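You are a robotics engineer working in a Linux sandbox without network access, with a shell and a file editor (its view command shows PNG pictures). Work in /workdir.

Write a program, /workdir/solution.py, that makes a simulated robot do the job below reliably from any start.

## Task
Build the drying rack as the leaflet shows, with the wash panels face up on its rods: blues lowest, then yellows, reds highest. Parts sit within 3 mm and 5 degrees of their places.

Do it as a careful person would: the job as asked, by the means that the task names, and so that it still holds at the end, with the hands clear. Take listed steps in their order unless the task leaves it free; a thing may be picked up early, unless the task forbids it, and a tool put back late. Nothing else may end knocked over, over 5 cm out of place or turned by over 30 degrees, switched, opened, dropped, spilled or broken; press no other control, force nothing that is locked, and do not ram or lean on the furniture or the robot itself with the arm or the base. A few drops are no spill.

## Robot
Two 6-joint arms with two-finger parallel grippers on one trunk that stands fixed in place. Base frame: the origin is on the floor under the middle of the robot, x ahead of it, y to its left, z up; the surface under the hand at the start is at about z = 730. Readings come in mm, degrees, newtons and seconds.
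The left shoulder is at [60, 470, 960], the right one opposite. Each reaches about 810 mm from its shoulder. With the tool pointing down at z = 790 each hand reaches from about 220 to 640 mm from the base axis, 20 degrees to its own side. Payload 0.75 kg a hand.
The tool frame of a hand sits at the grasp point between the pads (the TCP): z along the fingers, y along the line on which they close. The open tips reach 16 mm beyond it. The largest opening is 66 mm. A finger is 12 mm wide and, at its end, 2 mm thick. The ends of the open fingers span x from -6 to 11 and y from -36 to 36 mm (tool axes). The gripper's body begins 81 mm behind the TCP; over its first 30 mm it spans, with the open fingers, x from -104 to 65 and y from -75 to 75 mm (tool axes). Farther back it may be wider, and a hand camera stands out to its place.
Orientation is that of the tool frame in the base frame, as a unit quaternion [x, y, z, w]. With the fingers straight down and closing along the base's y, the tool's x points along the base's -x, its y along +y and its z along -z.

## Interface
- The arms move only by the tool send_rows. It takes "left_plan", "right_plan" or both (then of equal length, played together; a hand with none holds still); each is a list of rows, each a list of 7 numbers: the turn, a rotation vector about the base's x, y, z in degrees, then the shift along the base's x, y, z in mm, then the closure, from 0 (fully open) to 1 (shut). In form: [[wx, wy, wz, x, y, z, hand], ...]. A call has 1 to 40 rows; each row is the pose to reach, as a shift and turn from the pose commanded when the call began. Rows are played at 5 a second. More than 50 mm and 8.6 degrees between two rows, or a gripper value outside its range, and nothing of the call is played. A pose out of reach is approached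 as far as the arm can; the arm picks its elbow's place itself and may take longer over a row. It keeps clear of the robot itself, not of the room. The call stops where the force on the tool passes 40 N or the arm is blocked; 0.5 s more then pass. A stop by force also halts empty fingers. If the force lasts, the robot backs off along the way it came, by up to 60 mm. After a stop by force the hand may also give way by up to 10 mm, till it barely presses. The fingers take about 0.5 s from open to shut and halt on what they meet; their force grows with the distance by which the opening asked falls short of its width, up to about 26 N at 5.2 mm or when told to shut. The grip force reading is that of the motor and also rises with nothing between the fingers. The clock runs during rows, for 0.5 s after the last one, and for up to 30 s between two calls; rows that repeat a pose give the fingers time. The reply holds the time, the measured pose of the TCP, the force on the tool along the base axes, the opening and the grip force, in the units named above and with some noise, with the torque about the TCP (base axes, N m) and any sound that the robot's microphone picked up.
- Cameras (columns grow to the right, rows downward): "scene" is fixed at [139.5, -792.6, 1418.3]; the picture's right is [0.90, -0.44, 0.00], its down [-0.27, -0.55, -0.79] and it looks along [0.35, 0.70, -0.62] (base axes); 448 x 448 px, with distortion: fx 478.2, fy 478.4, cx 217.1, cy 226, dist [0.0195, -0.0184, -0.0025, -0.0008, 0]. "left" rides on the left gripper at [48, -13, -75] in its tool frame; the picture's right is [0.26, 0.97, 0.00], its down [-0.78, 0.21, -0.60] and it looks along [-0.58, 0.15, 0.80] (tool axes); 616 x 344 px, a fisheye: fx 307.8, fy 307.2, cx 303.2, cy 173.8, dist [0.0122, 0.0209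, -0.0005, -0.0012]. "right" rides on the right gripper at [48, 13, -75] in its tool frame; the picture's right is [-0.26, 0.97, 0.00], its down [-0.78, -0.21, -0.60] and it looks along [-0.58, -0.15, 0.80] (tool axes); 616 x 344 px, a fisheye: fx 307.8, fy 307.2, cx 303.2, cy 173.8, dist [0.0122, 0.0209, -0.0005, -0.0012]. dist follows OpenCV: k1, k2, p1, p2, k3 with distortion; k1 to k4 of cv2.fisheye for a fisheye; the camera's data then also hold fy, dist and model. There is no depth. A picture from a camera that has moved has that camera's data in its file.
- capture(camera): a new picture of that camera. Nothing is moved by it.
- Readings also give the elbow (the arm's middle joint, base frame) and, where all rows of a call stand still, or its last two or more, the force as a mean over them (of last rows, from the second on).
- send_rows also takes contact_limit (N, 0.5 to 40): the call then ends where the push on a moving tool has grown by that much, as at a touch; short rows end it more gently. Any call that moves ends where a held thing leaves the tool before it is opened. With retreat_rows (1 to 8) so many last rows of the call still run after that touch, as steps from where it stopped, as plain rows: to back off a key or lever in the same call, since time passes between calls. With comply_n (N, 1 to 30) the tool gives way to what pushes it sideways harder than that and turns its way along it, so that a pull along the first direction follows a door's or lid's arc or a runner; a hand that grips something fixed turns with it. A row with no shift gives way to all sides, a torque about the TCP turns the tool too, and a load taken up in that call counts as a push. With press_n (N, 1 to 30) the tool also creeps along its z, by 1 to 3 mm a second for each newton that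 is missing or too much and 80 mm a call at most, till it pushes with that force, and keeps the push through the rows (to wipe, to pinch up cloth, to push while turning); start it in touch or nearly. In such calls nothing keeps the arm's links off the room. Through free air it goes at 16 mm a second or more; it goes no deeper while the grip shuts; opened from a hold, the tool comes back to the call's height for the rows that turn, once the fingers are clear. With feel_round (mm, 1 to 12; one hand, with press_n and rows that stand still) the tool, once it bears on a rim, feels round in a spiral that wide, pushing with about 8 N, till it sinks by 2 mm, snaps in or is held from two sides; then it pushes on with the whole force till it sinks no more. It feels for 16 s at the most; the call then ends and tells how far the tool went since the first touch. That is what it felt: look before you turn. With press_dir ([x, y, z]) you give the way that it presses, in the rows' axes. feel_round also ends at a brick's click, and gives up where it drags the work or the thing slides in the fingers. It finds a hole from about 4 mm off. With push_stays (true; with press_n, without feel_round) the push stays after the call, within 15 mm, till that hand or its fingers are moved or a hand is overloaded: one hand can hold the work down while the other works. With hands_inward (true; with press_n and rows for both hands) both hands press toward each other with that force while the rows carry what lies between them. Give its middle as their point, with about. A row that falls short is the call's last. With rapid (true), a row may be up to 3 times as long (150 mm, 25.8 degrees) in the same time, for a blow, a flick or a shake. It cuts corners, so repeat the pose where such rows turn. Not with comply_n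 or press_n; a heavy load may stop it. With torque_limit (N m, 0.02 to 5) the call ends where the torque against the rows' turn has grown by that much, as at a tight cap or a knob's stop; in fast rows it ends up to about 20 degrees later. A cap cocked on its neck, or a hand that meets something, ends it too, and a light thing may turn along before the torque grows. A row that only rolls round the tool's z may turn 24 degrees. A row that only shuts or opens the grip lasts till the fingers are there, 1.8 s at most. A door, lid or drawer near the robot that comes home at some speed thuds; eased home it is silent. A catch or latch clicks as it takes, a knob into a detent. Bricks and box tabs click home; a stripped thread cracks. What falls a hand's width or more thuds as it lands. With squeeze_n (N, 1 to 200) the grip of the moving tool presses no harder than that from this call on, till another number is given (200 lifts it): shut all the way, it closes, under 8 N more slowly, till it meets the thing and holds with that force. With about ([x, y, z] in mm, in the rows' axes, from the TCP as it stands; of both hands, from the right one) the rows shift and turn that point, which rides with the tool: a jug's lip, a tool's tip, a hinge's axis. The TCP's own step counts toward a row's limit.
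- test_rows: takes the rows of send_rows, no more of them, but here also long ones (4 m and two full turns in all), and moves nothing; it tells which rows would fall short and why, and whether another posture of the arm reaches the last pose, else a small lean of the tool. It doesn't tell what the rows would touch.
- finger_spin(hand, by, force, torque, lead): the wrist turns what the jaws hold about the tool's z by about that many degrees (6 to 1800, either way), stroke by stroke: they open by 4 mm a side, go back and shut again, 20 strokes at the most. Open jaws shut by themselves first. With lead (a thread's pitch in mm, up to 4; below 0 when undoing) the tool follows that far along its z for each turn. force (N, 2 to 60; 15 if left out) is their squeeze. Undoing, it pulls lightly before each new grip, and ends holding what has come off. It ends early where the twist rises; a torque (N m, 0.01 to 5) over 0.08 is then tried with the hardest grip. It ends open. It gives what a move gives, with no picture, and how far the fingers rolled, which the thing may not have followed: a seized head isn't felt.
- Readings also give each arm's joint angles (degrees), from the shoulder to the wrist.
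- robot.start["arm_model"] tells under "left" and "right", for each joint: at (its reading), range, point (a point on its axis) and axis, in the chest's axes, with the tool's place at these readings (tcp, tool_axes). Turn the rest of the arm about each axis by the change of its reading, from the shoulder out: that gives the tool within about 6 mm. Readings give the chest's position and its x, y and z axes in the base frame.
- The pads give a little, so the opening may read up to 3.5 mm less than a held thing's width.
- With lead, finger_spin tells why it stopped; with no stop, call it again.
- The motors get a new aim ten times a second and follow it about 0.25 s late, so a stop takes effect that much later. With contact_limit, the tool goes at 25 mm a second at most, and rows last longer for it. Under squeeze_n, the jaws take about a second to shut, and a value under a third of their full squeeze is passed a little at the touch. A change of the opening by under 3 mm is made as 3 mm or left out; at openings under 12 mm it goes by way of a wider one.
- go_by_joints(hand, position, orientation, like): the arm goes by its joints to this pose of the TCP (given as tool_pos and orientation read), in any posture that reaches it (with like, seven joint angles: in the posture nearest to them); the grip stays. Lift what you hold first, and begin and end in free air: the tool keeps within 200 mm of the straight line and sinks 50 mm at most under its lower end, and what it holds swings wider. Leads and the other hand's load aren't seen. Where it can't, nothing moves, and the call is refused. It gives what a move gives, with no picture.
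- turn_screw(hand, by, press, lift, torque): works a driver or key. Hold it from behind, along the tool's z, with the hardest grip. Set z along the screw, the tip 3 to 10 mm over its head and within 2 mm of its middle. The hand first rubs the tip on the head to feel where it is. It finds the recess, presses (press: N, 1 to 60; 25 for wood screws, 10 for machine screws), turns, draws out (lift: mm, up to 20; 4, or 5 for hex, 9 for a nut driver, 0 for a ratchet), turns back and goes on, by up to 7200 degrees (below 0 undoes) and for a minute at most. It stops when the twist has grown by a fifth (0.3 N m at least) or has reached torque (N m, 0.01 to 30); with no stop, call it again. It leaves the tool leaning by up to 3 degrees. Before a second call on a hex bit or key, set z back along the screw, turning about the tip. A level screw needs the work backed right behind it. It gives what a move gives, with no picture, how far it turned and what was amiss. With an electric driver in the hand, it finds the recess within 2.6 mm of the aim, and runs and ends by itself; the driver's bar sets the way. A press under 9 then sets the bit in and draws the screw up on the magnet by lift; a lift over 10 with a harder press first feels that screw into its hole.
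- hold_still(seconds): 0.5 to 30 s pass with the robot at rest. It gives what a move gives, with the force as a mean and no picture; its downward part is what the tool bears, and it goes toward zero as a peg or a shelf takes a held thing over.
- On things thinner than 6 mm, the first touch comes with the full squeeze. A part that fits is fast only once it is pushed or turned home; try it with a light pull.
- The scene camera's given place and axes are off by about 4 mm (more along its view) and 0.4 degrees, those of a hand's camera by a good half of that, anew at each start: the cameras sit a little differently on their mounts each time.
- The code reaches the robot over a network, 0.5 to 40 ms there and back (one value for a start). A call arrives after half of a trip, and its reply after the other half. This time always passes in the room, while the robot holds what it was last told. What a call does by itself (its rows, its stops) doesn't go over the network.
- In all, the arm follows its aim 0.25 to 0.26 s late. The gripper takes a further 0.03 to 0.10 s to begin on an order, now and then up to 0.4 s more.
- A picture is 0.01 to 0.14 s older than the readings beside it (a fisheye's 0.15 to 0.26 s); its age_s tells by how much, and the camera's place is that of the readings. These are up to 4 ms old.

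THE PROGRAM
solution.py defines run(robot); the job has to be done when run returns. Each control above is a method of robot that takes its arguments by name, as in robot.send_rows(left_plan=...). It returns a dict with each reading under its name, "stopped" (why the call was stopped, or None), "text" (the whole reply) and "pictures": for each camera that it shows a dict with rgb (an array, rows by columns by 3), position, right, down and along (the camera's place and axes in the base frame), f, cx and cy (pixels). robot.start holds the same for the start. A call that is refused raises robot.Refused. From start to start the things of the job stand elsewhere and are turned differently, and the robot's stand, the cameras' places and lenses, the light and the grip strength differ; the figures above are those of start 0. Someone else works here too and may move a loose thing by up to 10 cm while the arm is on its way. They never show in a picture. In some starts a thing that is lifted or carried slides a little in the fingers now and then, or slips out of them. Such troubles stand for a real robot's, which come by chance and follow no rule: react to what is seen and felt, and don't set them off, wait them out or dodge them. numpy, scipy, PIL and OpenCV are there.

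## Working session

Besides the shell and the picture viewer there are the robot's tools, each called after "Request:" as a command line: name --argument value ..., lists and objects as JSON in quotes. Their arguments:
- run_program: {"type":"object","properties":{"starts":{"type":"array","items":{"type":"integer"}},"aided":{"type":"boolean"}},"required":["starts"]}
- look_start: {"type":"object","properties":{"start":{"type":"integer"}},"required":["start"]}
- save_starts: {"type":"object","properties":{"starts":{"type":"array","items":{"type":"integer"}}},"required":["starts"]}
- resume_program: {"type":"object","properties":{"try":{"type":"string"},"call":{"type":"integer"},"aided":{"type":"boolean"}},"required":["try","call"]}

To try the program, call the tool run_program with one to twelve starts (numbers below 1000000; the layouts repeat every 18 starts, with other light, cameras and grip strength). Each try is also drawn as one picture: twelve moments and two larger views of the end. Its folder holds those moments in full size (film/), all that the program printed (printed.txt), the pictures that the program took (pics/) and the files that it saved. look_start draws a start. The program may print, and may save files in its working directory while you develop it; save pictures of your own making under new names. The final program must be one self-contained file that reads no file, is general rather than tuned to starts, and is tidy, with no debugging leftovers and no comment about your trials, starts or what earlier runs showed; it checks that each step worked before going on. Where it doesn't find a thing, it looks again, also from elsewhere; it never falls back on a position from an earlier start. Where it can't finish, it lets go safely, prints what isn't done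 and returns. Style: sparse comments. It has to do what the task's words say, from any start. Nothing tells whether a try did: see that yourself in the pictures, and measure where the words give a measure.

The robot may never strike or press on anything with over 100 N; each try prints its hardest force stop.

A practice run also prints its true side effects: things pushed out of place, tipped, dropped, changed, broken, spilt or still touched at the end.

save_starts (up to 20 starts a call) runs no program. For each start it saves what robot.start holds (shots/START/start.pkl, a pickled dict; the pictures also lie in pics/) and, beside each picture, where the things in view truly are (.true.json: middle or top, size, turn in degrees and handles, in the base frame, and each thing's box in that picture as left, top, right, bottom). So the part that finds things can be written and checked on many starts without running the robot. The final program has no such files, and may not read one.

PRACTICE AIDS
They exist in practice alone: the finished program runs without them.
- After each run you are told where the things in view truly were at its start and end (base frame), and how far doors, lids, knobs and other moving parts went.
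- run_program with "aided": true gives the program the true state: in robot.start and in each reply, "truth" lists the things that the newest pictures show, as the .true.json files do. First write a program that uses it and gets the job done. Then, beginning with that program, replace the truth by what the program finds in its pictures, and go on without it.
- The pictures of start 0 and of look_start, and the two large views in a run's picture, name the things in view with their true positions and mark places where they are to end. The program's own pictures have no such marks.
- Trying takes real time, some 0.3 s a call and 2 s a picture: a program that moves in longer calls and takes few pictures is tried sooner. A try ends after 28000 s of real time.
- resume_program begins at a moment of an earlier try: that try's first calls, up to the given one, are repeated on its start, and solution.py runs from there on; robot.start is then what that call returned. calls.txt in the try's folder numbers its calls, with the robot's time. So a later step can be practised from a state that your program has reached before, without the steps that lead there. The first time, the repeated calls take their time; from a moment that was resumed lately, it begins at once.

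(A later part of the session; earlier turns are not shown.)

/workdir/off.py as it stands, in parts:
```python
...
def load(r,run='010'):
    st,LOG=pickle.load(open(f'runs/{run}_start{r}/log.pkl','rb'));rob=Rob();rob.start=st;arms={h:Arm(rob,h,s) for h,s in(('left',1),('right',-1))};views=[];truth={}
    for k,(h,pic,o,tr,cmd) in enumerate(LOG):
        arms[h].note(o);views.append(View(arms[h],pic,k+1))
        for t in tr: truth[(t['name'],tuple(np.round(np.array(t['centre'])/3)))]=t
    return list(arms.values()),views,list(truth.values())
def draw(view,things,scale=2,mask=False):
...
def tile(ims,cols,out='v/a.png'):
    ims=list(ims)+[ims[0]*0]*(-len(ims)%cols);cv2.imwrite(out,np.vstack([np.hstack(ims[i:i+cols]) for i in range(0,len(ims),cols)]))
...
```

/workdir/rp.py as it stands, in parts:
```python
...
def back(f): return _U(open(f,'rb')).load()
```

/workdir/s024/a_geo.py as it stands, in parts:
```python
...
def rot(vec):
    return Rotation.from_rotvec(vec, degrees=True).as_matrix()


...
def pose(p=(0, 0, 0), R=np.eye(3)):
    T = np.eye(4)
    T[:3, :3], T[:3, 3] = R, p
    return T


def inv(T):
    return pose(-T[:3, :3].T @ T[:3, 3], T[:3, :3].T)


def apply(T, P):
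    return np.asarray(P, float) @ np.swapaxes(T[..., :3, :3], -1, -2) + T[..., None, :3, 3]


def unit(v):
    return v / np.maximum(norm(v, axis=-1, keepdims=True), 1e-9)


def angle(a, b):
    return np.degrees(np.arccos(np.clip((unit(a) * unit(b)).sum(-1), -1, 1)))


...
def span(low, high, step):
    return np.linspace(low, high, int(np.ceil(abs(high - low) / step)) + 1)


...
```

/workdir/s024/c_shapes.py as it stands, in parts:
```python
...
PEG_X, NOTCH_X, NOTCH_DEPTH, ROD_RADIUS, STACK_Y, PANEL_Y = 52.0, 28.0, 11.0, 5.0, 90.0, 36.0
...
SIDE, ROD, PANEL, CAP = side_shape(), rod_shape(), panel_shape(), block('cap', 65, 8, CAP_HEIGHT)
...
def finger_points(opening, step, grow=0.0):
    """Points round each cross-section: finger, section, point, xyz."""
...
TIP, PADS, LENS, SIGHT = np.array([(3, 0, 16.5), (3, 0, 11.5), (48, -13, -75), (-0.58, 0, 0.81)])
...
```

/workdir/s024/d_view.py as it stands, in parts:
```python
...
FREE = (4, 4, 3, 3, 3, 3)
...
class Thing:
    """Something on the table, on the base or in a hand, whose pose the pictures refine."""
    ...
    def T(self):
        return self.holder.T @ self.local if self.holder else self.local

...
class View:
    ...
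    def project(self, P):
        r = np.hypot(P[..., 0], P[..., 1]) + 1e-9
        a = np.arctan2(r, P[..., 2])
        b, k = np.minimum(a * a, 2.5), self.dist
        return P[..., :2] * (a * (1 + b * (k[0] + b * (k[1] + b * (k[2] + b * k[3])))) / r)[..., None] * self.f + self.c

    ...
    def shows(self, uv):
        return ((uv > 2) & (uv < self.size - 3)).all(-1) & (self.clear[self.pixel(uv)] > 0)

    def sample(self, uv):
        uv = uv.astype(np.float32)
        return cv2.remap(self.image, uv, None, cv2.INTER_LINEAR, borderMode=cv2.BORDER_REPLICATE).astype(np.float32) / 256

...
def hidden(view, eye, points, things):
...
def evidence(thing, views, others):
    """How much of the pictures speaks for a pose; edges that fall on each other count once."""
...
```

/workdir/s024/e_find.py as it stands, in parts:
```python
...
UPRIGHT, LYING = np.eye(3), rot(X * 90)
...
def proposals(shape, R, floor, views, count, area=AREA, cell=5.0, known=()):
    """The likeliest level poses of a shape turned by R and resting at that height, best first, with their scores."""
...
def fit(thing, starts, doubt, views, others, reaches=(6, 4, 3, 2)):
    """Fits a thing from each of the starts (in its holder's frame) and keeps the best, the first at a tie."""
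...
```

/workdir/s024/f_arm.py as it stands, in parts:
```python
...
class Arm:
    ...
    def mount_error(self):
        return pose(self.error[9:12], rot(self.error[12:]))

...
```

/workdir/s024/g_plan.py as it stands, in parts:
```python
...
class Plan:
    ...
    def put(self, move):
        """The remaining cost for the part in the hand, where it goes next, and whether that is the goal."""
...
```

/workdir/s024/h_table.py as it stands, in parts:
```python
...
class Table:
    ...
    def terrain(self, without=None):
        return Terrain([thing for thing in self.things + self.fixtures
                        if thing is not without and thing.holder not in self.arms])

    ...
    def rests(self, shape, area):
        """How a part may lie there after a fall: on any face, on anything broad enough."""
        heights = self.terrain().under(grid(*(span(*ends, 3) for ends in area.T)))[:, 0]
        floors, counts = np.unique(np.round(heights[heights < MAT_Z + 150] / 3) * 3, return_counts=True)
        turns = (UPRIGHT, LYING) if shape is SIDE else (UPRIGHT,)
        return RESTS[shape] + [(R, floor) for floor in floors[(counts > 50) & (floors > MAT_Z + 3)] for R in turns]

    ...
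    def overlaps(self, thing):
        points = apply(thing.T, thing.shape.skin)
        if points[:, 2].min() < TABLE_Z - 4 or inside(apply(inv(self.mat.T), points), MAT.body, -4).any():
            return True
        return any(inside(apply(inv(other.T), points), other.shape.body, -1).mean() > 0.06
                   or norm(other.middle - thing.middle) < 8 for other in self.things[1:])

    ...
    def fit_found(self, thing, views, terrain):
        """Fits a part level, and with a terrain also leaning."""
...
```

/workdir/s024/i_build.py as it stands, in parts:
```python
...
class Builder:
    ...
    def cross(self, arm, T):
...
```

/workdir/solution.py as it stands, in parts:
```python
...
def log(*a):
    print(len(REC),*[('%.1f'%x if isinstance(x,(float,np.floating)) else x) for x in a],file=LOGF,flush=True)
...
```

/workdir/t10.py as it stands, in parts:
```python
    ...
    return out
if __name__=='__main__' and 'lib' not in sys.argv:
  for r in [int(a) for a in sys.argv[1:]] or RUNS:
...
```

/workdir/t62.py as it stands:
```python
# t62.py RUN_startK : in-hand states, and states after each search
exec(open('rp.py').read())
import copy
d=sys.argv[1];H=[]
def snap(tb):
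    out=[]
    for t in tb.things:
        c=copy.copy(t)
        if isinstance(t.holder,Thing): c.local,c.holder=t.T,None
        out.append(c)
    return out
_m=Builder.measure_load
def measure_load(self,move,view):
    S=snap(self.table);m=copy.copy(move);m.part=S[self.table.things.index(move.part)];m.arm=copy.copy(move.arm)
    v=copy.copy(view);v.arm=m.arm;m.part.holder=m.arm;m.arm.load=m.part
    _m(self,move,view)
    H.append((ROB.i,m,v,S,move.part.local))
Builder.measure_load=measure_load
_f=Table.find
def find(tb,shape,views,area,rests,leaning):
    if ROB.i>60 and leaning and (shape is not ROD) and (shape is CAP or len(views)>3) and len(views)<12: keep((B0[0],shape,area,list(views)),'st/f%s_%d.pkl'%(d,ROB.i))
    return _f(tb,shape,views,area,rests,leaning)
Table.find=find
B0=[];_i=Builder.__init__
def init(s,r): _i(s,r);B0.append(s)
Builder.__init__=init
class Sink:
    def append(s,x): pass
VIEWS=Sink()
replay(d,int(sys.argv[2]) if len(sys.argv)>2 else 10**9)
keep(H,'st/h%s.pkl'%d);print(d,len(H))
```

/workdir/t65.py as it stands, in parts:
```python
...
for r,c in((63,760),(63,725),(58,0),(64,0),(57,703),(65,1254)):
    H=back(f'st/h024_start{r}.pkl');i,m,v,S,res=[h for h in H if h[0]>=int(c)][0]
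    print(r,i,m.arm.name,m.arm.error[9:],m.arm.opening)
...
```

View /workdir/v/a.png

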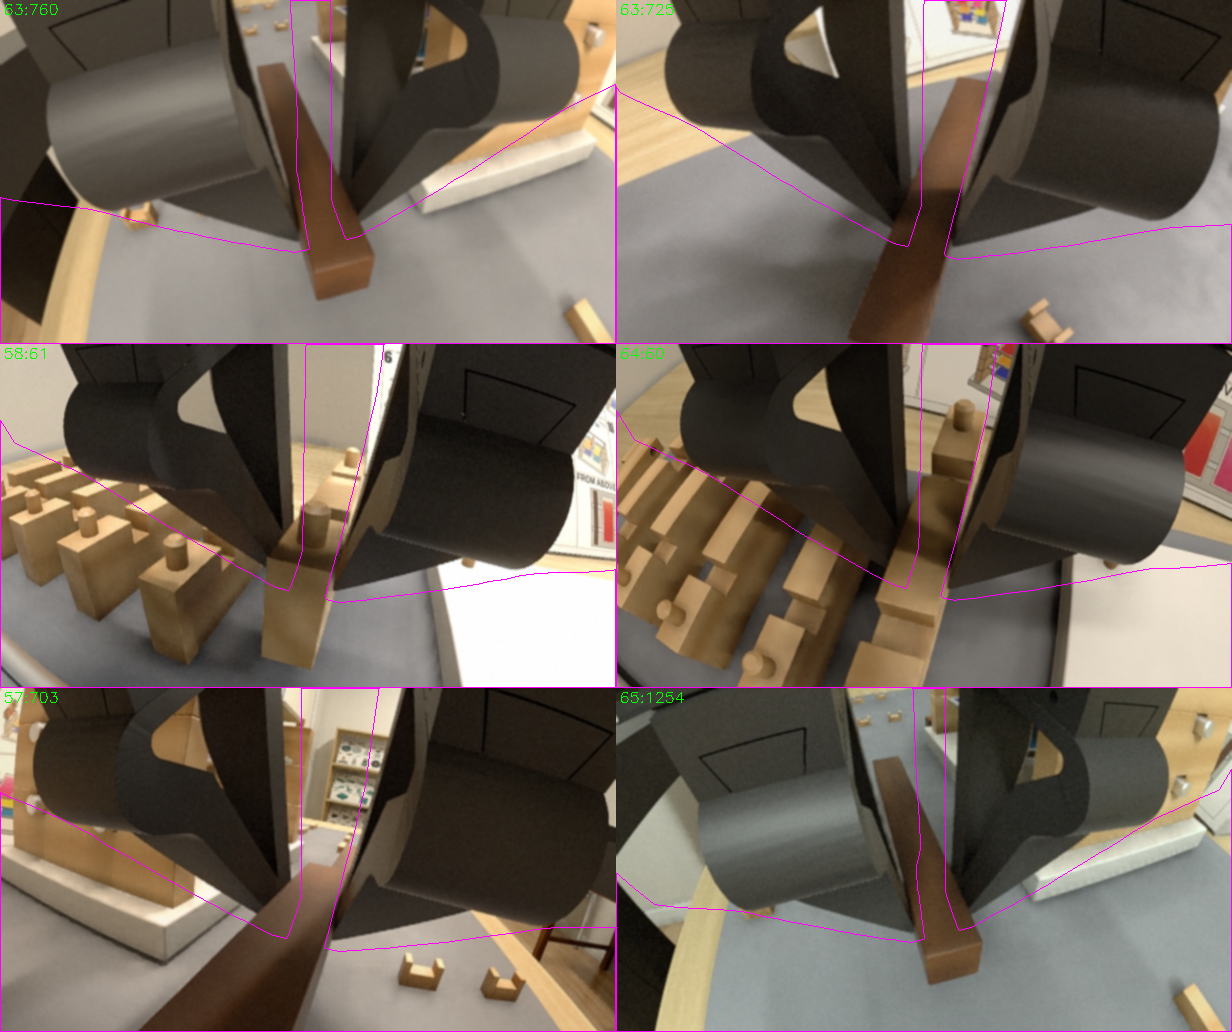

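```bash
cd /workdir && export OMP_NUM_THREADS=1 && cat > t66.py <<'E'
import glob,re,numpy as np,pickle
np.set_printoptions(precision=2,suppress=True,linewidth=200)
print('mount',np.array([[e[9:15] for e in pickle.load(open(f,'rb'))[0]] for f in glob.glob('v/full*.pkl')]).mean(0), np.array([[e[9:15] for e in pickle.load(open(f,'rb'))[0]] for f in glob.glob('v/full*.pkl')]).std(0))
num=lambda s:np.array(re.findall(r'-?\d+\.?\d*',s),float)
R=[]
for d in sorted(glob.glob('runs/02[2-9]_start*')):
    L=open(d+'/log.txt').read().splitlines();per={'left':[],'right':[]}
    for l in L:
        if ' plan ' in l:
            sh=next((s for s in('side','rod','panel','cap') if s in l),'none');k=0;arm='left' if ' left from' in l else 'right';g=num(re.findall(r'grasp \[([^\]]*)\]',l)[0])
        if 'in hand' in l: hand=num(l.split('hand')[1])
        if ' put ' in l: put=num(l.split('put')[1])
        if ' caged ' in l:
            c=num(l.split('caged')[1]);k+=1
            if k==1:
                per[arm].append(hand[5]) if sh=='side' else 0
                if c[2]>3: print('  fail',d[5:],l.split()[0],sh,arm,'g',g[[0,4]],'hand',hand[:2],hand[4:],'put',put[[0,1,5]],'caged',c[[0,1,2,4]])
                R.append((sh,arm,c[2]>3))
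    print(d[5:],*['%s %.2f'%(a,np.mean(v)) for a,v in per.items() if v])
for sh in('side','cap'):
    for a in('left','right'): print(sh,a,sum(r[2] for r in R if r[:2]==(sh,a)),'/',sum(r[:2]==(sh,a) for r in R))
E
python t66.py
```

```text
mount [[ 0.43  0.74  0.17  0.13 -0.03 -0.04]
 [-0.15  1.02 -0.41  0.08  0.02  0.02]] [[0.99 1.44 1.85 0.15 0.05 0.05]
 [0.79 1.16 1.02 0.09 0.1  0.09]]
  fail 022_start40 1197 cap left g [-24.1 -42. ] hand [83.3 70.6] [ 0.2 -0.3 -1.   0.   1.   0.1] put [ 0.3 -0.4 -0.1] caged [-0.1 -0.4 10.   0.6]
  fail 022_start40 1291 cap left g [-24.1 -42. ] hand [82.9 60. ] [0.1 0.2 0.  0.5 1.5 1.6] put [-0.2  0.6  0.1] caged [ 0.4  0.1 10.1  1. ]
  fail 022_start40 1386 cap left g [-42.5 -32. ] hand [84. 50.] [-0.  -0.  -1.5  0.1  2.   0.6] put [-0.2  0.6  0.1] caged [-0.6  0.1 10.3  0.7]
  fail 022_start40 1491 cap left g [-24.1 -42. ] hand [77.8 70.6] [ 0.2 -0.1 -0.8  0.3  0.4  0.6] put [-0.2 -0.4 -0.1] caged [-2.5 -0.2  9.5  0.5]
022_start40 left -0.38 right 0.40
022_start42 left 0.80 right 0.50
  fail 022_start44 1003 side left g [-12.6 -12. ] hand [82.5 85.7] [-0.1  0.2 -0.3  0.   0.5 -0.1] put [ 1.1  0.1 -0.2] caged [1.  0.7 6.5 4.6]
022_start44 left 0.22 right 0.03
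022_start45 left 0.17 right 0.47
022_start49 left 0.03 right 0.10
022_start51 left 0.60 right 0.00
  fail 023_start40 382 side right g [-14. -22.] hand [94.6 80. ] [-0.   0.4 -0.2 -0.4 -0.4 -0.2] put [0.3 0.1 0. ] caged [-0.6  0.4 10.5 -0.2]
  fail 023_start40 668 side right g [-14. -22.] hand [76.3 72.7] [ 0.2  0.6 -0.4  0.4 -0.7  0.1] put [-0.7  0.3 -0.2] caged [-1.5  0.2 10.1 -0.1]
023_start40 left -0.60 right 0.40
023_start42 left 0.40 right 0.40
023_start43 left 0.48
023_start46 left 0.33
  fail 023_start51 895 cap left g [-39. -12.] hand [84.8 94.4] [ 2.2 -0.4  1.7  0.8 -2.6 -1.2] put [0.1 0.9 0.2] caged [ 0.   1.7  5.2 -5.1]
023_start51 left 0.45 right -0.25
023_start54 left -0.23 right -0.17
  fail 024_start55 886 cap right g [-39. -12.] hand [83.9 60. ] [ 0.4 -0.5  1.3 -0.3  0.6 -0.4] put [0.4 0.5 0.2] caged [ 1.5  0.3 10.9  0.4]
024_start55 left 0.43 right -0.50
024_start56 left -0.13 right 0.53
  fail 024_start57 537 side right g [-14. -22.] hand [91.4 90. ] [ 0.1  0.5  0.   0.1 -0.9  0.2] put [-0.4 -0.6  0.2] caged [-0.8 -0.8 10.  -0.1]
024_start57 left -0.40 right 0.23
  fail 024_start58 69 side left g [-46.4 -32. ] hand [80. 82.] [ 0.1  0.1  0.5  0.   0.3 -0.1] put [ 0.6 -0.3  0.1] caged [1.2 0.2 6.5 3.6]
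  fail 024_start58 183 side right g [-14. -22.] hand [97.1 82.4] [-0.   0.4 -0.5  0.2 -0.2 -0.2] put [-0.6  0.1  0. ] caged [-0.6  0.2 10.9 -0.2]
  fail 024_start58 627 side left g [-46.4 -32. ] hand [81.2 76. ] [ 0.3 -0.3  0.6 -0.1  0.3 -0.7] put [ 0.4 -0.4 -0.4] caged [ 2.1 -0.3 10.9 -0. ]
024_start58 left -0.13 right 0.13
  fail 024_start59 1040 cap left g [-40.8 -22. ] hand [56.6 65.4] [ 0.3  0.1 -0.8  0.4  0.6  0.8] put [-0.5 -0.4 -0.1] caged [-1.1 -0.3  6.  -3.9]
  fail 024_start59 1134 cap left g [-39. -12.] hand [63.4 46.2] [ 0.5 -0.4  3.3  0.4 -7.6 -0.2] put [ 0.1  0.  -0.1] caged [-1.6 -0.3 10.9 -0.3]
  fail 024_start59 1243 cap left g [-39. -12.] hand [94.3 53.8] [-0.3 -0.1  2.5  0.6  1.3  0.6] put [-0.2 -0.4 -0.1] caged [ 0.6  0.4 10.6  0.5]
024_start59 left 0.18 right 0.42
024_start60 left 0.23 right -0.47
024_start62 left 0.50 right -0.40
  fail 024_start63 629 cap left g [-39. -12.] hand [67.7 36.4] [0. 0. 0. 0. 0. 0.] put [-0.2 -0.1  0. ] caged [ 0.3 -0.8  5.7  4.3]
  fail 024_start63 733 cap left g [-19. -12.] hand [87.5 83.3] [ 0.2  0.3 -0.8 -0.  -1.  -0.1] put [-0.  -0.4  0.1] caged [-1.  -0.2  5.5  4.7]
024_start63 left 0.40 right 0.67
024_start64 left 0.42
  fail 024_start65 118 side right g [ -0. -22.] hand [94.6 68.8] [ 0.3 -0.1  0.2 -0.4 -0.6  0.2] put [-0.2 -0.1  0.1] caged [ 0.7 -1.1  9.7  0.1]
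  fail 024_start65 638 cap left g [-39. -12.] hand [87.5 90.9] [ 1.1  0.1 -1.   0.1 -0.2 -0.1] put [ 0.2  0.1 -0.3] caged [-0.6  0.6  6.4 -3.1]
  fail 024_start65 674 cap left g [23.  0.] hand [73.8 90. ] [ 0.4  0.2  4.2 -0.3 -3.3  0.2] put [ 0.   0.3 -0.1] caged [-0.1  0.9  6.3  4.6]
  fail 024_start65 794 cap left g [-19. -12.] hand [87.9 80. ] [ 0.4 -0.6  3.5  0.6 -1.4 -0.6] put [ 0.  -0.3  0.1] caged [ 0.5  0.9 10.9 -0.4]
  fail 024_start65 890 cap left g [-19. -12.] hand [81.1 80. ] [ 0.1 -0.8  2.9  0.2 -0.5 -0.7] put [-0.4 -0.3  0. ] caged [ 0.5  0.3 11.9  0.1]
  fail 024_start65 986 cap left g [-19. -12.] hand [82.4 70. ] [ 0.2 -0.7  3.3  0.4 -1.  -0.4] put [ 0.  -0.5  0.2] caged [ 0.3  0.4 11.2  0.2]
  fail 024_start65 1122 cap left g [-17.   0.] hand [80.9 80. ] [-0.2 -0.4  1.8 -0.   1.6  0. ] put [-0.2 -0.7 -0.1] caged [-2.   0.2  9.9  1.3]
  fail 024_start65 1213 cap left g [  1. -12.] hand [73.6 70. ] [ 0.3 -0.5  3.   0.2 -1.3 -0.1] put [-0.1  0.5 -0. ] caged [-0.7  1.6 10.6  0.4]
  fail 024_start65 1496 cap right g [-19. -12.] hand [88.6 33.3] [-0.1 -0.1  1.5 -0.2 -0.1 -0.5] put [-0.1 -0.2 -0.1] caged [-0.9 -0.2 10.6  0.4]
  fail 024_start65 1592 cap right g [-19. -12.] hand [90.9 36.4] [-0.3 -0.1  0.1  0.   0.2 -0.9] put [0.3 0.  0.2] caged [-0.6 -0.3 10.7  0. ]
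  fail 024_start65 1688 cap right g [-39. -12.] hand [85.3 33.3] [0. 0. 0. 0. 0. 0.] put [ 0.3  0.  -0.1] caged [ 1.2 -0.4  7.3  4.8]
024_start65 left -0.10 right -0.00
024_start66 left 0.77 right -0.23
024_start67 left 0.00 right 0.17
side left 3 / 80
side right 5 / 58
cap left 17 / 38
cap right 4 / 20
```

```bash
cd /workdir && export OMP_NUM_THREADS=1 && cat > t67.py <<'E'
exec(open('rp.py').read())
def remask(v,arm,k=0.16):
    v.clear=np.ones(v.image.shape[:2],np.uint8);lens=inv(v.mount@arm.mount_error())
    F=finger_points(arm.opening,3,grow=arm.blur);F[...,1]+=np.sign(F[...,1])*k*np.maximum(F[...,0]-10,0)
    for finger in F:
        for piece in np.concatenate([finger[1:],finger[:-1]],1):
            seen=apply(lens,piece)
            if seen[:,2].max()>0: cv2.fillConvexPoly(v.clear,cv2.convexHull(v.project(seen).astype(np.int32)),0)
if __name__=='__main__' and sys.argv[0]=='t67.py':
  ims=[]
  for r,c in((63,760),(63,725),(58,183),(58,240),(57,703),(65,1254),(58,530),(64,200)):
    H=back(f'st/h024_start{r}.pkl');i,m,v,S,res=[h for h in H if h[0]>=int(c)][0]
    remask(v,m.arm)
    im=draw(v,[],1,True).copy();cv2.putText(im,f'{r}:{i}',(3,14),0,.5,(0,255,0),1);ims.append(im)
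  tile(ims,2)
E
python t67.py
```

```text
(no output)
```

View /workdir/v/a.png

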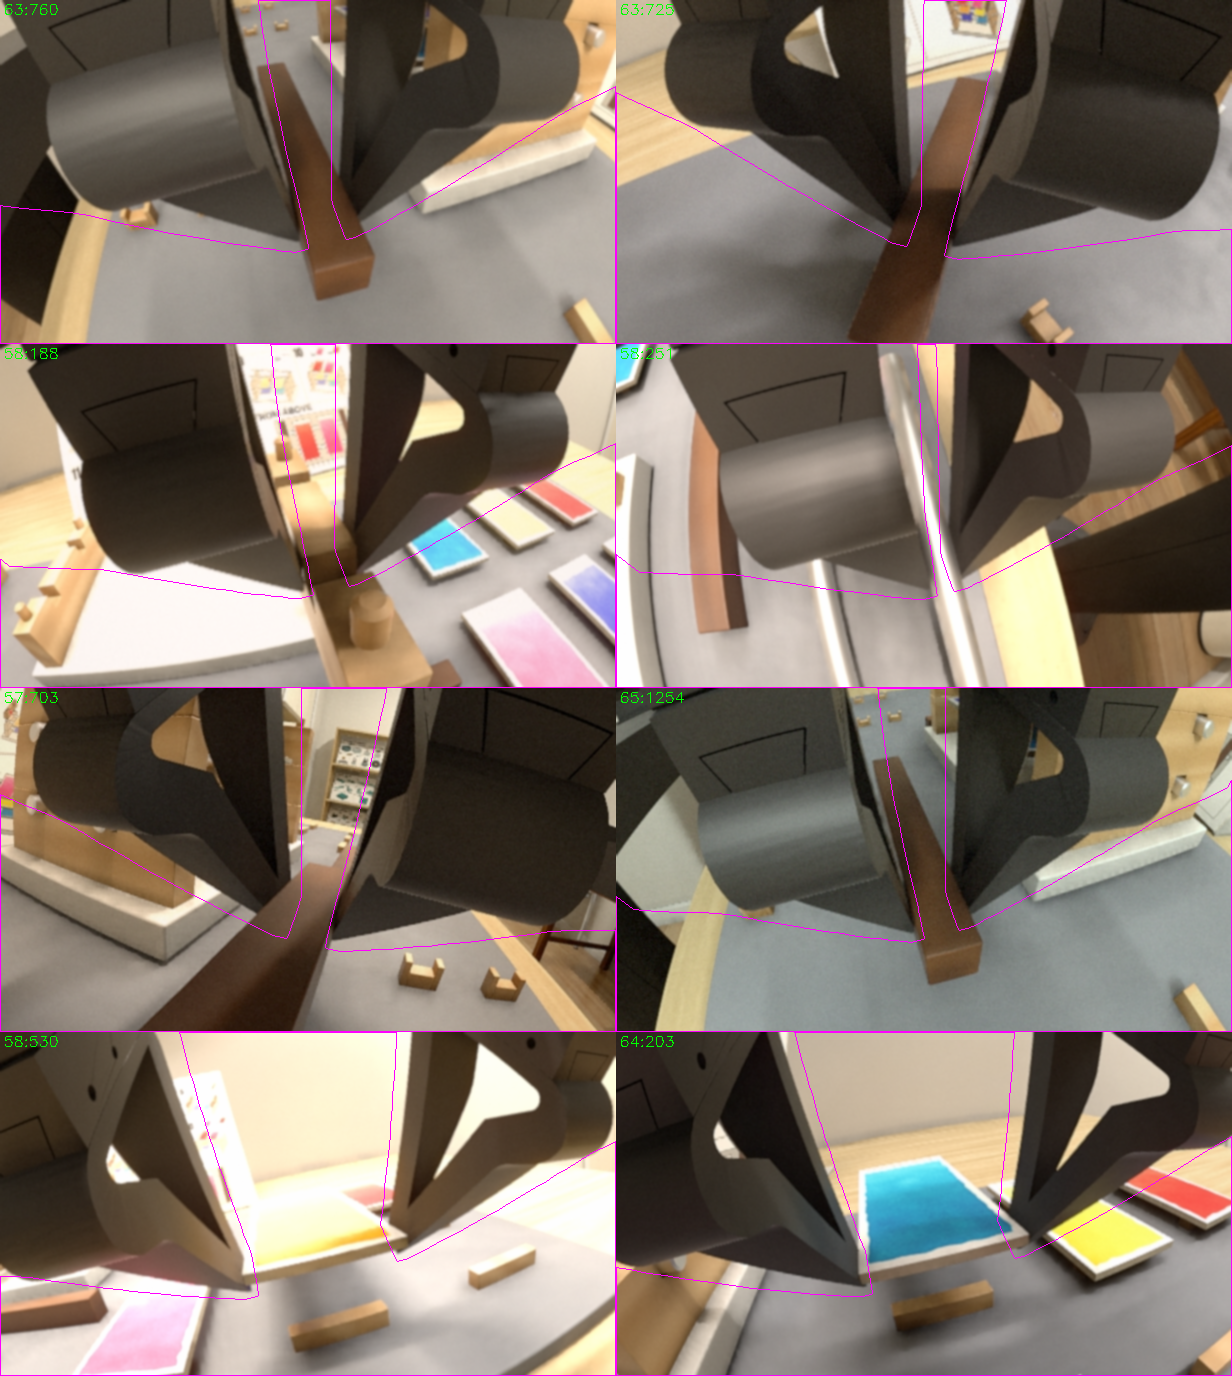

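```bash
cd /workdir && export OMP_NUM_THREADS=1 && cat o1.txt | tail -2; cat > t68.py <<'E'
exec(open('t67.py').read())
res=collections.defaultdict(list)
for r in (57,58,59,63,64,65):
    H=back(f'st/h024_start{r}.pkl');last=None
    for i,m,v,S,old in H:
        first=last is None or not np.allclose(m.origin[0],last);last=m.origin[0]
        if not first: continue
        remask(v,m.arm);part=m.part;t0=time.time()
        down,lever=unit(-m.arm.T[2,:3]*[1,0,1]),part.local[:3,3]-PADS
        doubt=np.array([np.r_[s,0,0,0] for s in(3*down,2*m.held[:3,0],0.3*Y)]+[np.r_[np.radians(np.cross(t,lever)),t] for t in(3*Y,0.6*X,0.6*Z)])
        at=apply(inv(m.held),PADS)[0,0];E=[]
        for x in [at]+list(span(part.shape.low[0],part.shape.high[0],4)):
            sh=fit(part,[m.held@pose(X*(at-x))],doubt,[v],S,(4,3,2));E.append(((inv(m.held)@part.local)[0,3],evidence(part,[v],S),*100*sh))
        E=np.array(E);near=np.abs(E[:,0])<5;a=E[near][E[near,1].argmax()];b=E[~near][E[~near,1].argmax()]
        res[part.shape.name].append((r,i,a,b,time.time()-t0))
for k,V in res.items():
    print(k,len(V),'time',np.mean([x[4] for x in V]))
    for r,i,a,b,_ in sorted(V,key=lambda x:x[2][1]-x[3][1])[:9]: print('  ',r,i,a,b)
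E
python t68.py
```

```text
Traceback (most recent call last):
  File "/workdir/t68.py", line 4, in <module>
    H=back(f'st/h024_start{r}.pkl');last=None
  File "<string>", line 45, in back
FileNotFoundError: [Errno 2] No such file or directory: 'st/h024_start59.pkl'
```

```bash
cd /workdir && export OMP_NUM_THREADS=1 && while pgrep -f t62.py >/dev/null; do sleep 5; done; tail -2 o1.txt; python t68.py
```

```text
ended Done()
024_start59 87
side 58 time 0.3378041201624377
   59 662 [-2.7  5.5 38.1 42.9] [43.2 14.  37.  56. ]
   58 134 [-2.6 44.  81.8 71.9] [-12.2  44.   84.2  65.7]
   58 113 [ 4.3 48.5 95.5 58.3] [-39.9  43.5  97.   72.7]
   58 154 [-0.3 47.  73.3 87.9] [-10.9  42.   89.7  54.1]
   58 175 [ 2.  50.  93.  75.9] [ 5.4 43.  95.2 58.6]
   63 447 [-1.  43.  76.9 69.4] [-5.5 31.  92.3 43.2]
   58 680 [ 3.9 42.  92.7 55.2] [-53.8  29.5  87.1  50. ]
   64 482 [-0.2 46.5 88.5 58.3] [-5.4 34.  82.4 22.2]
   65 459 [-1.2 48.  78.4 76.3] [-6.4 34.5 92.1 51.4]
rod 47 time 0.396387739384428
   65 325 [ -1.8  18.   85.6 105.6] [-14.6  31.  124.5  52.8]
   58 276 [ 0.7 19.5 88.1 50. ] [-62.8  27.  128.  105.6]
   65 349 [ -0.1  33.  128.8 129.5] [ 58.4  39.5 127.3 105.6]
   57 174 [ -0.   12.5 103.5  50. ] [ 61.7  18.  124.6  89. ]
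   65 179 [ -0.1  34.  128.8 124.2] [ 64.5  39.  129.9  74.5]
   58 787 [  1.5  16.  104.2  50. ] [-34.5  20.5 120.8  50. ]
   58 716 [  4.3  35.  118.4  87.1] [ 12.3  38.5 127.1  50. ]
   59 574 [ -0.   32.5 120.5  50. ] [-16.5  36.  129.3  87.1]
   57 387 [  1.9  29.  128.8  50. ] [ 33.7  32.  128.8 100.7]
panel 49 time 0.2556044422850317
   58 355 [-1.6 15.5 42.5 41. ] [-15.6  35.   46.4  88.5]
   58 325 [ 1.7 43.  72.3 50. ] [ 7.5 50.5 70.4 57.6]
   57 651 [-1.2 60.5 74.7 67.9] [ 7.1 67.  76.5 70.5]
   58 558 [-1.  12.  31.5 41.4] [-26.   16.   40.8  43.1]
   57 197 [ 1.7 63.  80.  77.2] [ 7.4 63.  79.6 71.2]
   65 573 [ 1.5 77.  99.  70.7] [ 7.  75.5 98.  75. ]
   65 394 [ 0.6 79.  96.8 77.6] [ 5.8 74.  96.9 69.5]
   63 381 [ 0.6 59.5 76.9 57.7] [-6.4 52.5 82.4 42.3]
   58 530 [-0.6  8.  29.3 39.3] [-33.3   0.   33.8  30.8]
cap 27 time 0.22755389743381077
   59 933 [ 4.5  3.  37.9 31.8] [-56.1  26.5  87.1  83.3]
   57 703 [-0.5 18.5 64.9 37.5] [-46.8  34.   94.4  66.7]
   63 619 [-4.1  6.5 52.9 22.7] [-40.1  21.5  76.5  50. ]
   65 781 [ 3.8 41.5 84.3 35.7] [-8.6 55.  95.2 90. ]
   65 761 [-1.5 39.  71.8 90. ] [-8.7 52.  92.1 90. ]
   59 1124 [ 2.3 19.5 46.3 65.4] [20.4 32.  62.2 52.9]
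   65 663 [-3.2 25.5 74.4 90. ] [-5.3 35.5 94.6 90. ]
   65 1112 [ 4.6 36.  70.4 40. ] [23.  41.  77.8 38.5]
   65 1089 [-0.8 34.  81.6 50. ] [-12.9  37.   97.2  90. ]
```

```bash
cd /workdir && export OMP_NUM_THREADS=1
cat > t69.py <<'E'
exec(open('rp.py').read())
QUIET=True
def holes(T,views,others):
    out=[]
    for view,x in itertools.product(views,(-PEG_X,PEG_X)):
        camera=view.camera();points=apply(T,[(x,0,0),(x*0.78,0,0)]);uv=view.project(apply(inv(camera),points))
        a=angle(camera[:3,3]-points[0],-T[:3,2])
        if a<78 and view.shows(uv).all() and not hidden(view,camera[:3,3],points,others).any():
            h,f=view.sample(uv[None])[0].sum(1);out.append('%d@%d'%(100-100*h/f,a))
    return out
ims=[]
for f in sorted(glob.glob('st/f024*.pkl')):
    B,shape,area,views=back(f)
    if shape is not CAP or len(views)>3: continue
    tb=B.table;found=[]
    for R,floor in tb.rests(CAP,area):
      for R in (UPRIGHT,LYING):
        for score,T in proposals(CAP,R,floor,views,2,area,2.0,tb.things[1:]):
            t=Thing(CAP,T);t.since=views[0].number
            if not tb.overlaps(t): sh=tb.fit_found(t,views,tb.terrain());found.append((evidence(t,views,tb.things),t,sh,score))
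    e,t,sh,score=max(found,key=lambda x:x[0]);print(f[3:],t.middle,e,100*sh,score)
    c=pose(CAP.middle);T0=t.T
    for roll in(0,90,180,270):
        T=T0@c@pose(R=rot(X*roll))@inv(c);sh=fit(t,[T],FREE,views,tb.things);print('    holes to',-t.T[:3,2],evidence(t,views,tb.things),100*sh,*holes(t.T,views,tb.things))
    for v in views:
        u=v.project(apply(inv(v.camera()),t.middle))[0];im=cv2.getRectSubPix((255*(v.image[:,:,::-1]/65280.)**.8).astype(np.uint8),(200,130),tuple(u));ims.append(im[::-1,::-1])
tile(ims,6)
E
python t69.py
```

```text
f024_start57_730.pkl [705.  116.7 731. ] 75.5 [86.9 11.1] 0.204045
    holes to [-0.4  0.  -0.9] 69.5 [86.2 11.1]
    holes to [ 0.9  0.  -0.4] 68.0 [85.4 16.7]
    holes to [ 0.4 -0.   0.9] 70.5 [86.2 11.1] 0@66 1@65 1@59 1@60
    holes to [-0.9 -0.   0.4] 68.5 [86.2 11.1]
f024_start59_1005.pkl [332.7  -8.  750. ] 167.5 [77.9 80.8] 0.77914655
    holes to [ 0. -1. -0.] 174.0 [79.9 80.8]
    holes to [ 0. -0.  1.] 129.5 [65.3 61.5] 0@29 3@49 -80@20
    holes to [-0.  1.  0.] 173.0 [79.9 80.8] -15@68
    holes to [-0.  0. -1.] 128.5 [65.3 53.8]
f024_start59_1266.pkl [344.5  70.7 750.8] 188.5 [93.8 76.9] 0.67889977
    holes to [ 0.3 -0.9 -0. ] 171.0 [91.7 71.4] -5@52
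    holes to [ 0. -0.  1.] 118.0 [68.8 76.3] 30@19 2@35 8@40
    holes to [-0.3  0.9  0. ] 169.5 [91.1 71.4] 87@63 87@70
    holes to [-0.  0. -1.] 118.0 [68.8 76.3]
f024_start59_1286.pkl [344.9  76.9 750.7] 187.0 [79.7 82.1] 0.4616751
    holes to [ 0.  -0.1 -1. ] 185.5 [81.6 70. ]
    holes to [-0.3  1.   0. ] 243.5 [90.8 96.4] 76@62 90@56
    holes to [-0.   0.1  1. ] 185.5 [81.6 70. ] 12@10 -2@45 0@41 -29@43
    holes to [ 0.3 -1.  -0. ] 242.0 [90.5 96.4] -13@60 -12@61
f024_start59_1330.pkl [503.6  41.9 887.2] 137.0 [67.8 75. ] 0.39122134
    holes to [0. 1. 0.] 137.5 [67.8 75. ] 8@73 -2@42
    holes to [-0.  0.  1.] 102.5 [60.2 61.8] 0@38 -2@59 -5@50 -4@54 -5@31 11@7
    holes to [-0. -1. -0.] 132.0 [66.5 71.9]
    holes to [-0. -0. -1.] 101.0 [59.8 61.8]
f024_start59_960.pkl [612.  128.8 731.3] 63.5 [83.8 20. ] 0.17328036
    holes to [-0.4  0.  -0.9] 63.5 [83.8  9.1]
    holes to [ 0.9 -0.  -0.4] 61.5 [84.8 21.4]
    holes to [ 0.4 -0.   0.9] 66.0 [84.8 20. ] -1@58 0@58
    holes to [-0.9  0.   0.4] 61.0 [84.8 14.3]
f024_start63_714.pkl [426.3 172.6 751.8] 213.0 [81.5 73.6] 0.43360326
    holes to [ 0.  0. -1.] 201.5 [79.  73.6]
    holes to [0.7 0.7 0.1] 44.0 [44.4 64.2]
    holes to [-0. -0.  1.] 210.0 [80.8 73.6] 2@15 12@22 0@47 -7@19 -4@25 0@48
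    holes to [-0.7 -0.7 -0.1] 46.5 [45.1 64.2] 4@75
f024_start65_1075.pkl [517.  303.5 749.3] 256.5 [94.8 94.9] 0.49184686
    holes to [-0.  1.  0.] 258.0 [95.2 94.9] -6@62 -5@59
    holes to [0. 0. 1.] 98.0 [58.8 97.1] -9@6 -1@31 4@40 -1@43 0@26
    holes to [ 0. -1. -0.] 258.0 [95.2 94.9] 29@74 18@70
    holes to [-0. -0. -1.] 93.5 [57.2 97.1]
f024_start65_1100.pkl [517.4 300.2 749.3] 257.0 [95.2 90. ] 0.43385446
    holes to [-0.  1.  0.] 262.5 [96.4 90. ] -7@61 -2@59
    holes to [0. 0. 1.] 92.0 [57.8 91.4] -13@4 0@27 3@40 0@43 -1@26
    holes to [ 0. -1. -0.] 262.5 [96.4 90. ] 45@73 22@70
    holes to [-0. -0. -1.] 87.0 [56.2 88.6]
f024_start65_1241.pkl [512.8 159.5 749.8] 224.5 [95.1 98.1] 0.5779991
    holes to [-0.  1. -0.] 223.0 [95.1 96.2]
    holes to [ 0. -0.  1.] 148.0 [75.  92.2] -12@6 -14@25 -26@19 2@16 -19@22 1@38
    holes to [ 0. -1.  0.] 223.0 [95.1 96.2] -53@77 -37@77 -44@75 80@77
    holes to [-0.  0. -1.] 149.5 [75.  92.2]
f024_start65_651.pkl [506.2  83.1 875. ] 196.5 [85.6 97.1] 0.5338186
    holes to [-0.   1.   0.1] 174.5 [81.7 97.1] 87@58 52@63
    holes to [ 0.  -0.1  1. ] 91.5 [58.6 62.9] -4@36 -2@47 -3@29 0@57
    holes to [ 0.  -1.  -0.1] 173.0 [81.9 97.1]
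    holes to [-0.   0.1 -1. ] 94.0 [59.  62.9]
f024_start65_750.pkl [515.9 218.8 750. ] 230.5 [89.6 75. ] 0.7487203
    holes to [-0.5 -0.9 -0. ] 231.5 [89.2 82.5] 90@76
    holes to [0. 0. 1.] 67.0 [49.4 85. ] 3@35 -17@11 -5@32 -12@40
    holes to [0.5 0.9 0. ] 230.0 [89.2 80. ] -6@60
    holes to [-0. -0. -1.] 67.0 [49.4 85. ]
f024_start65_771.pkl [513.2 211.  749.9] 234.5 [93.8 97.1] 0.7395058
    holes to [ 0.5  0.8 -0. ] 232.5 [93.  97.1] 0@52
    holes to [0. 0. 1.] 120.0 [70.6 67.9] 2@4 8@34 0@39 -3@44
    holes to [-0.5 -0.8  0. ] 237.0 [94.2 97.1]
    holes to [-0. -0. -1.] 120.0 [70.6 67.9]
```

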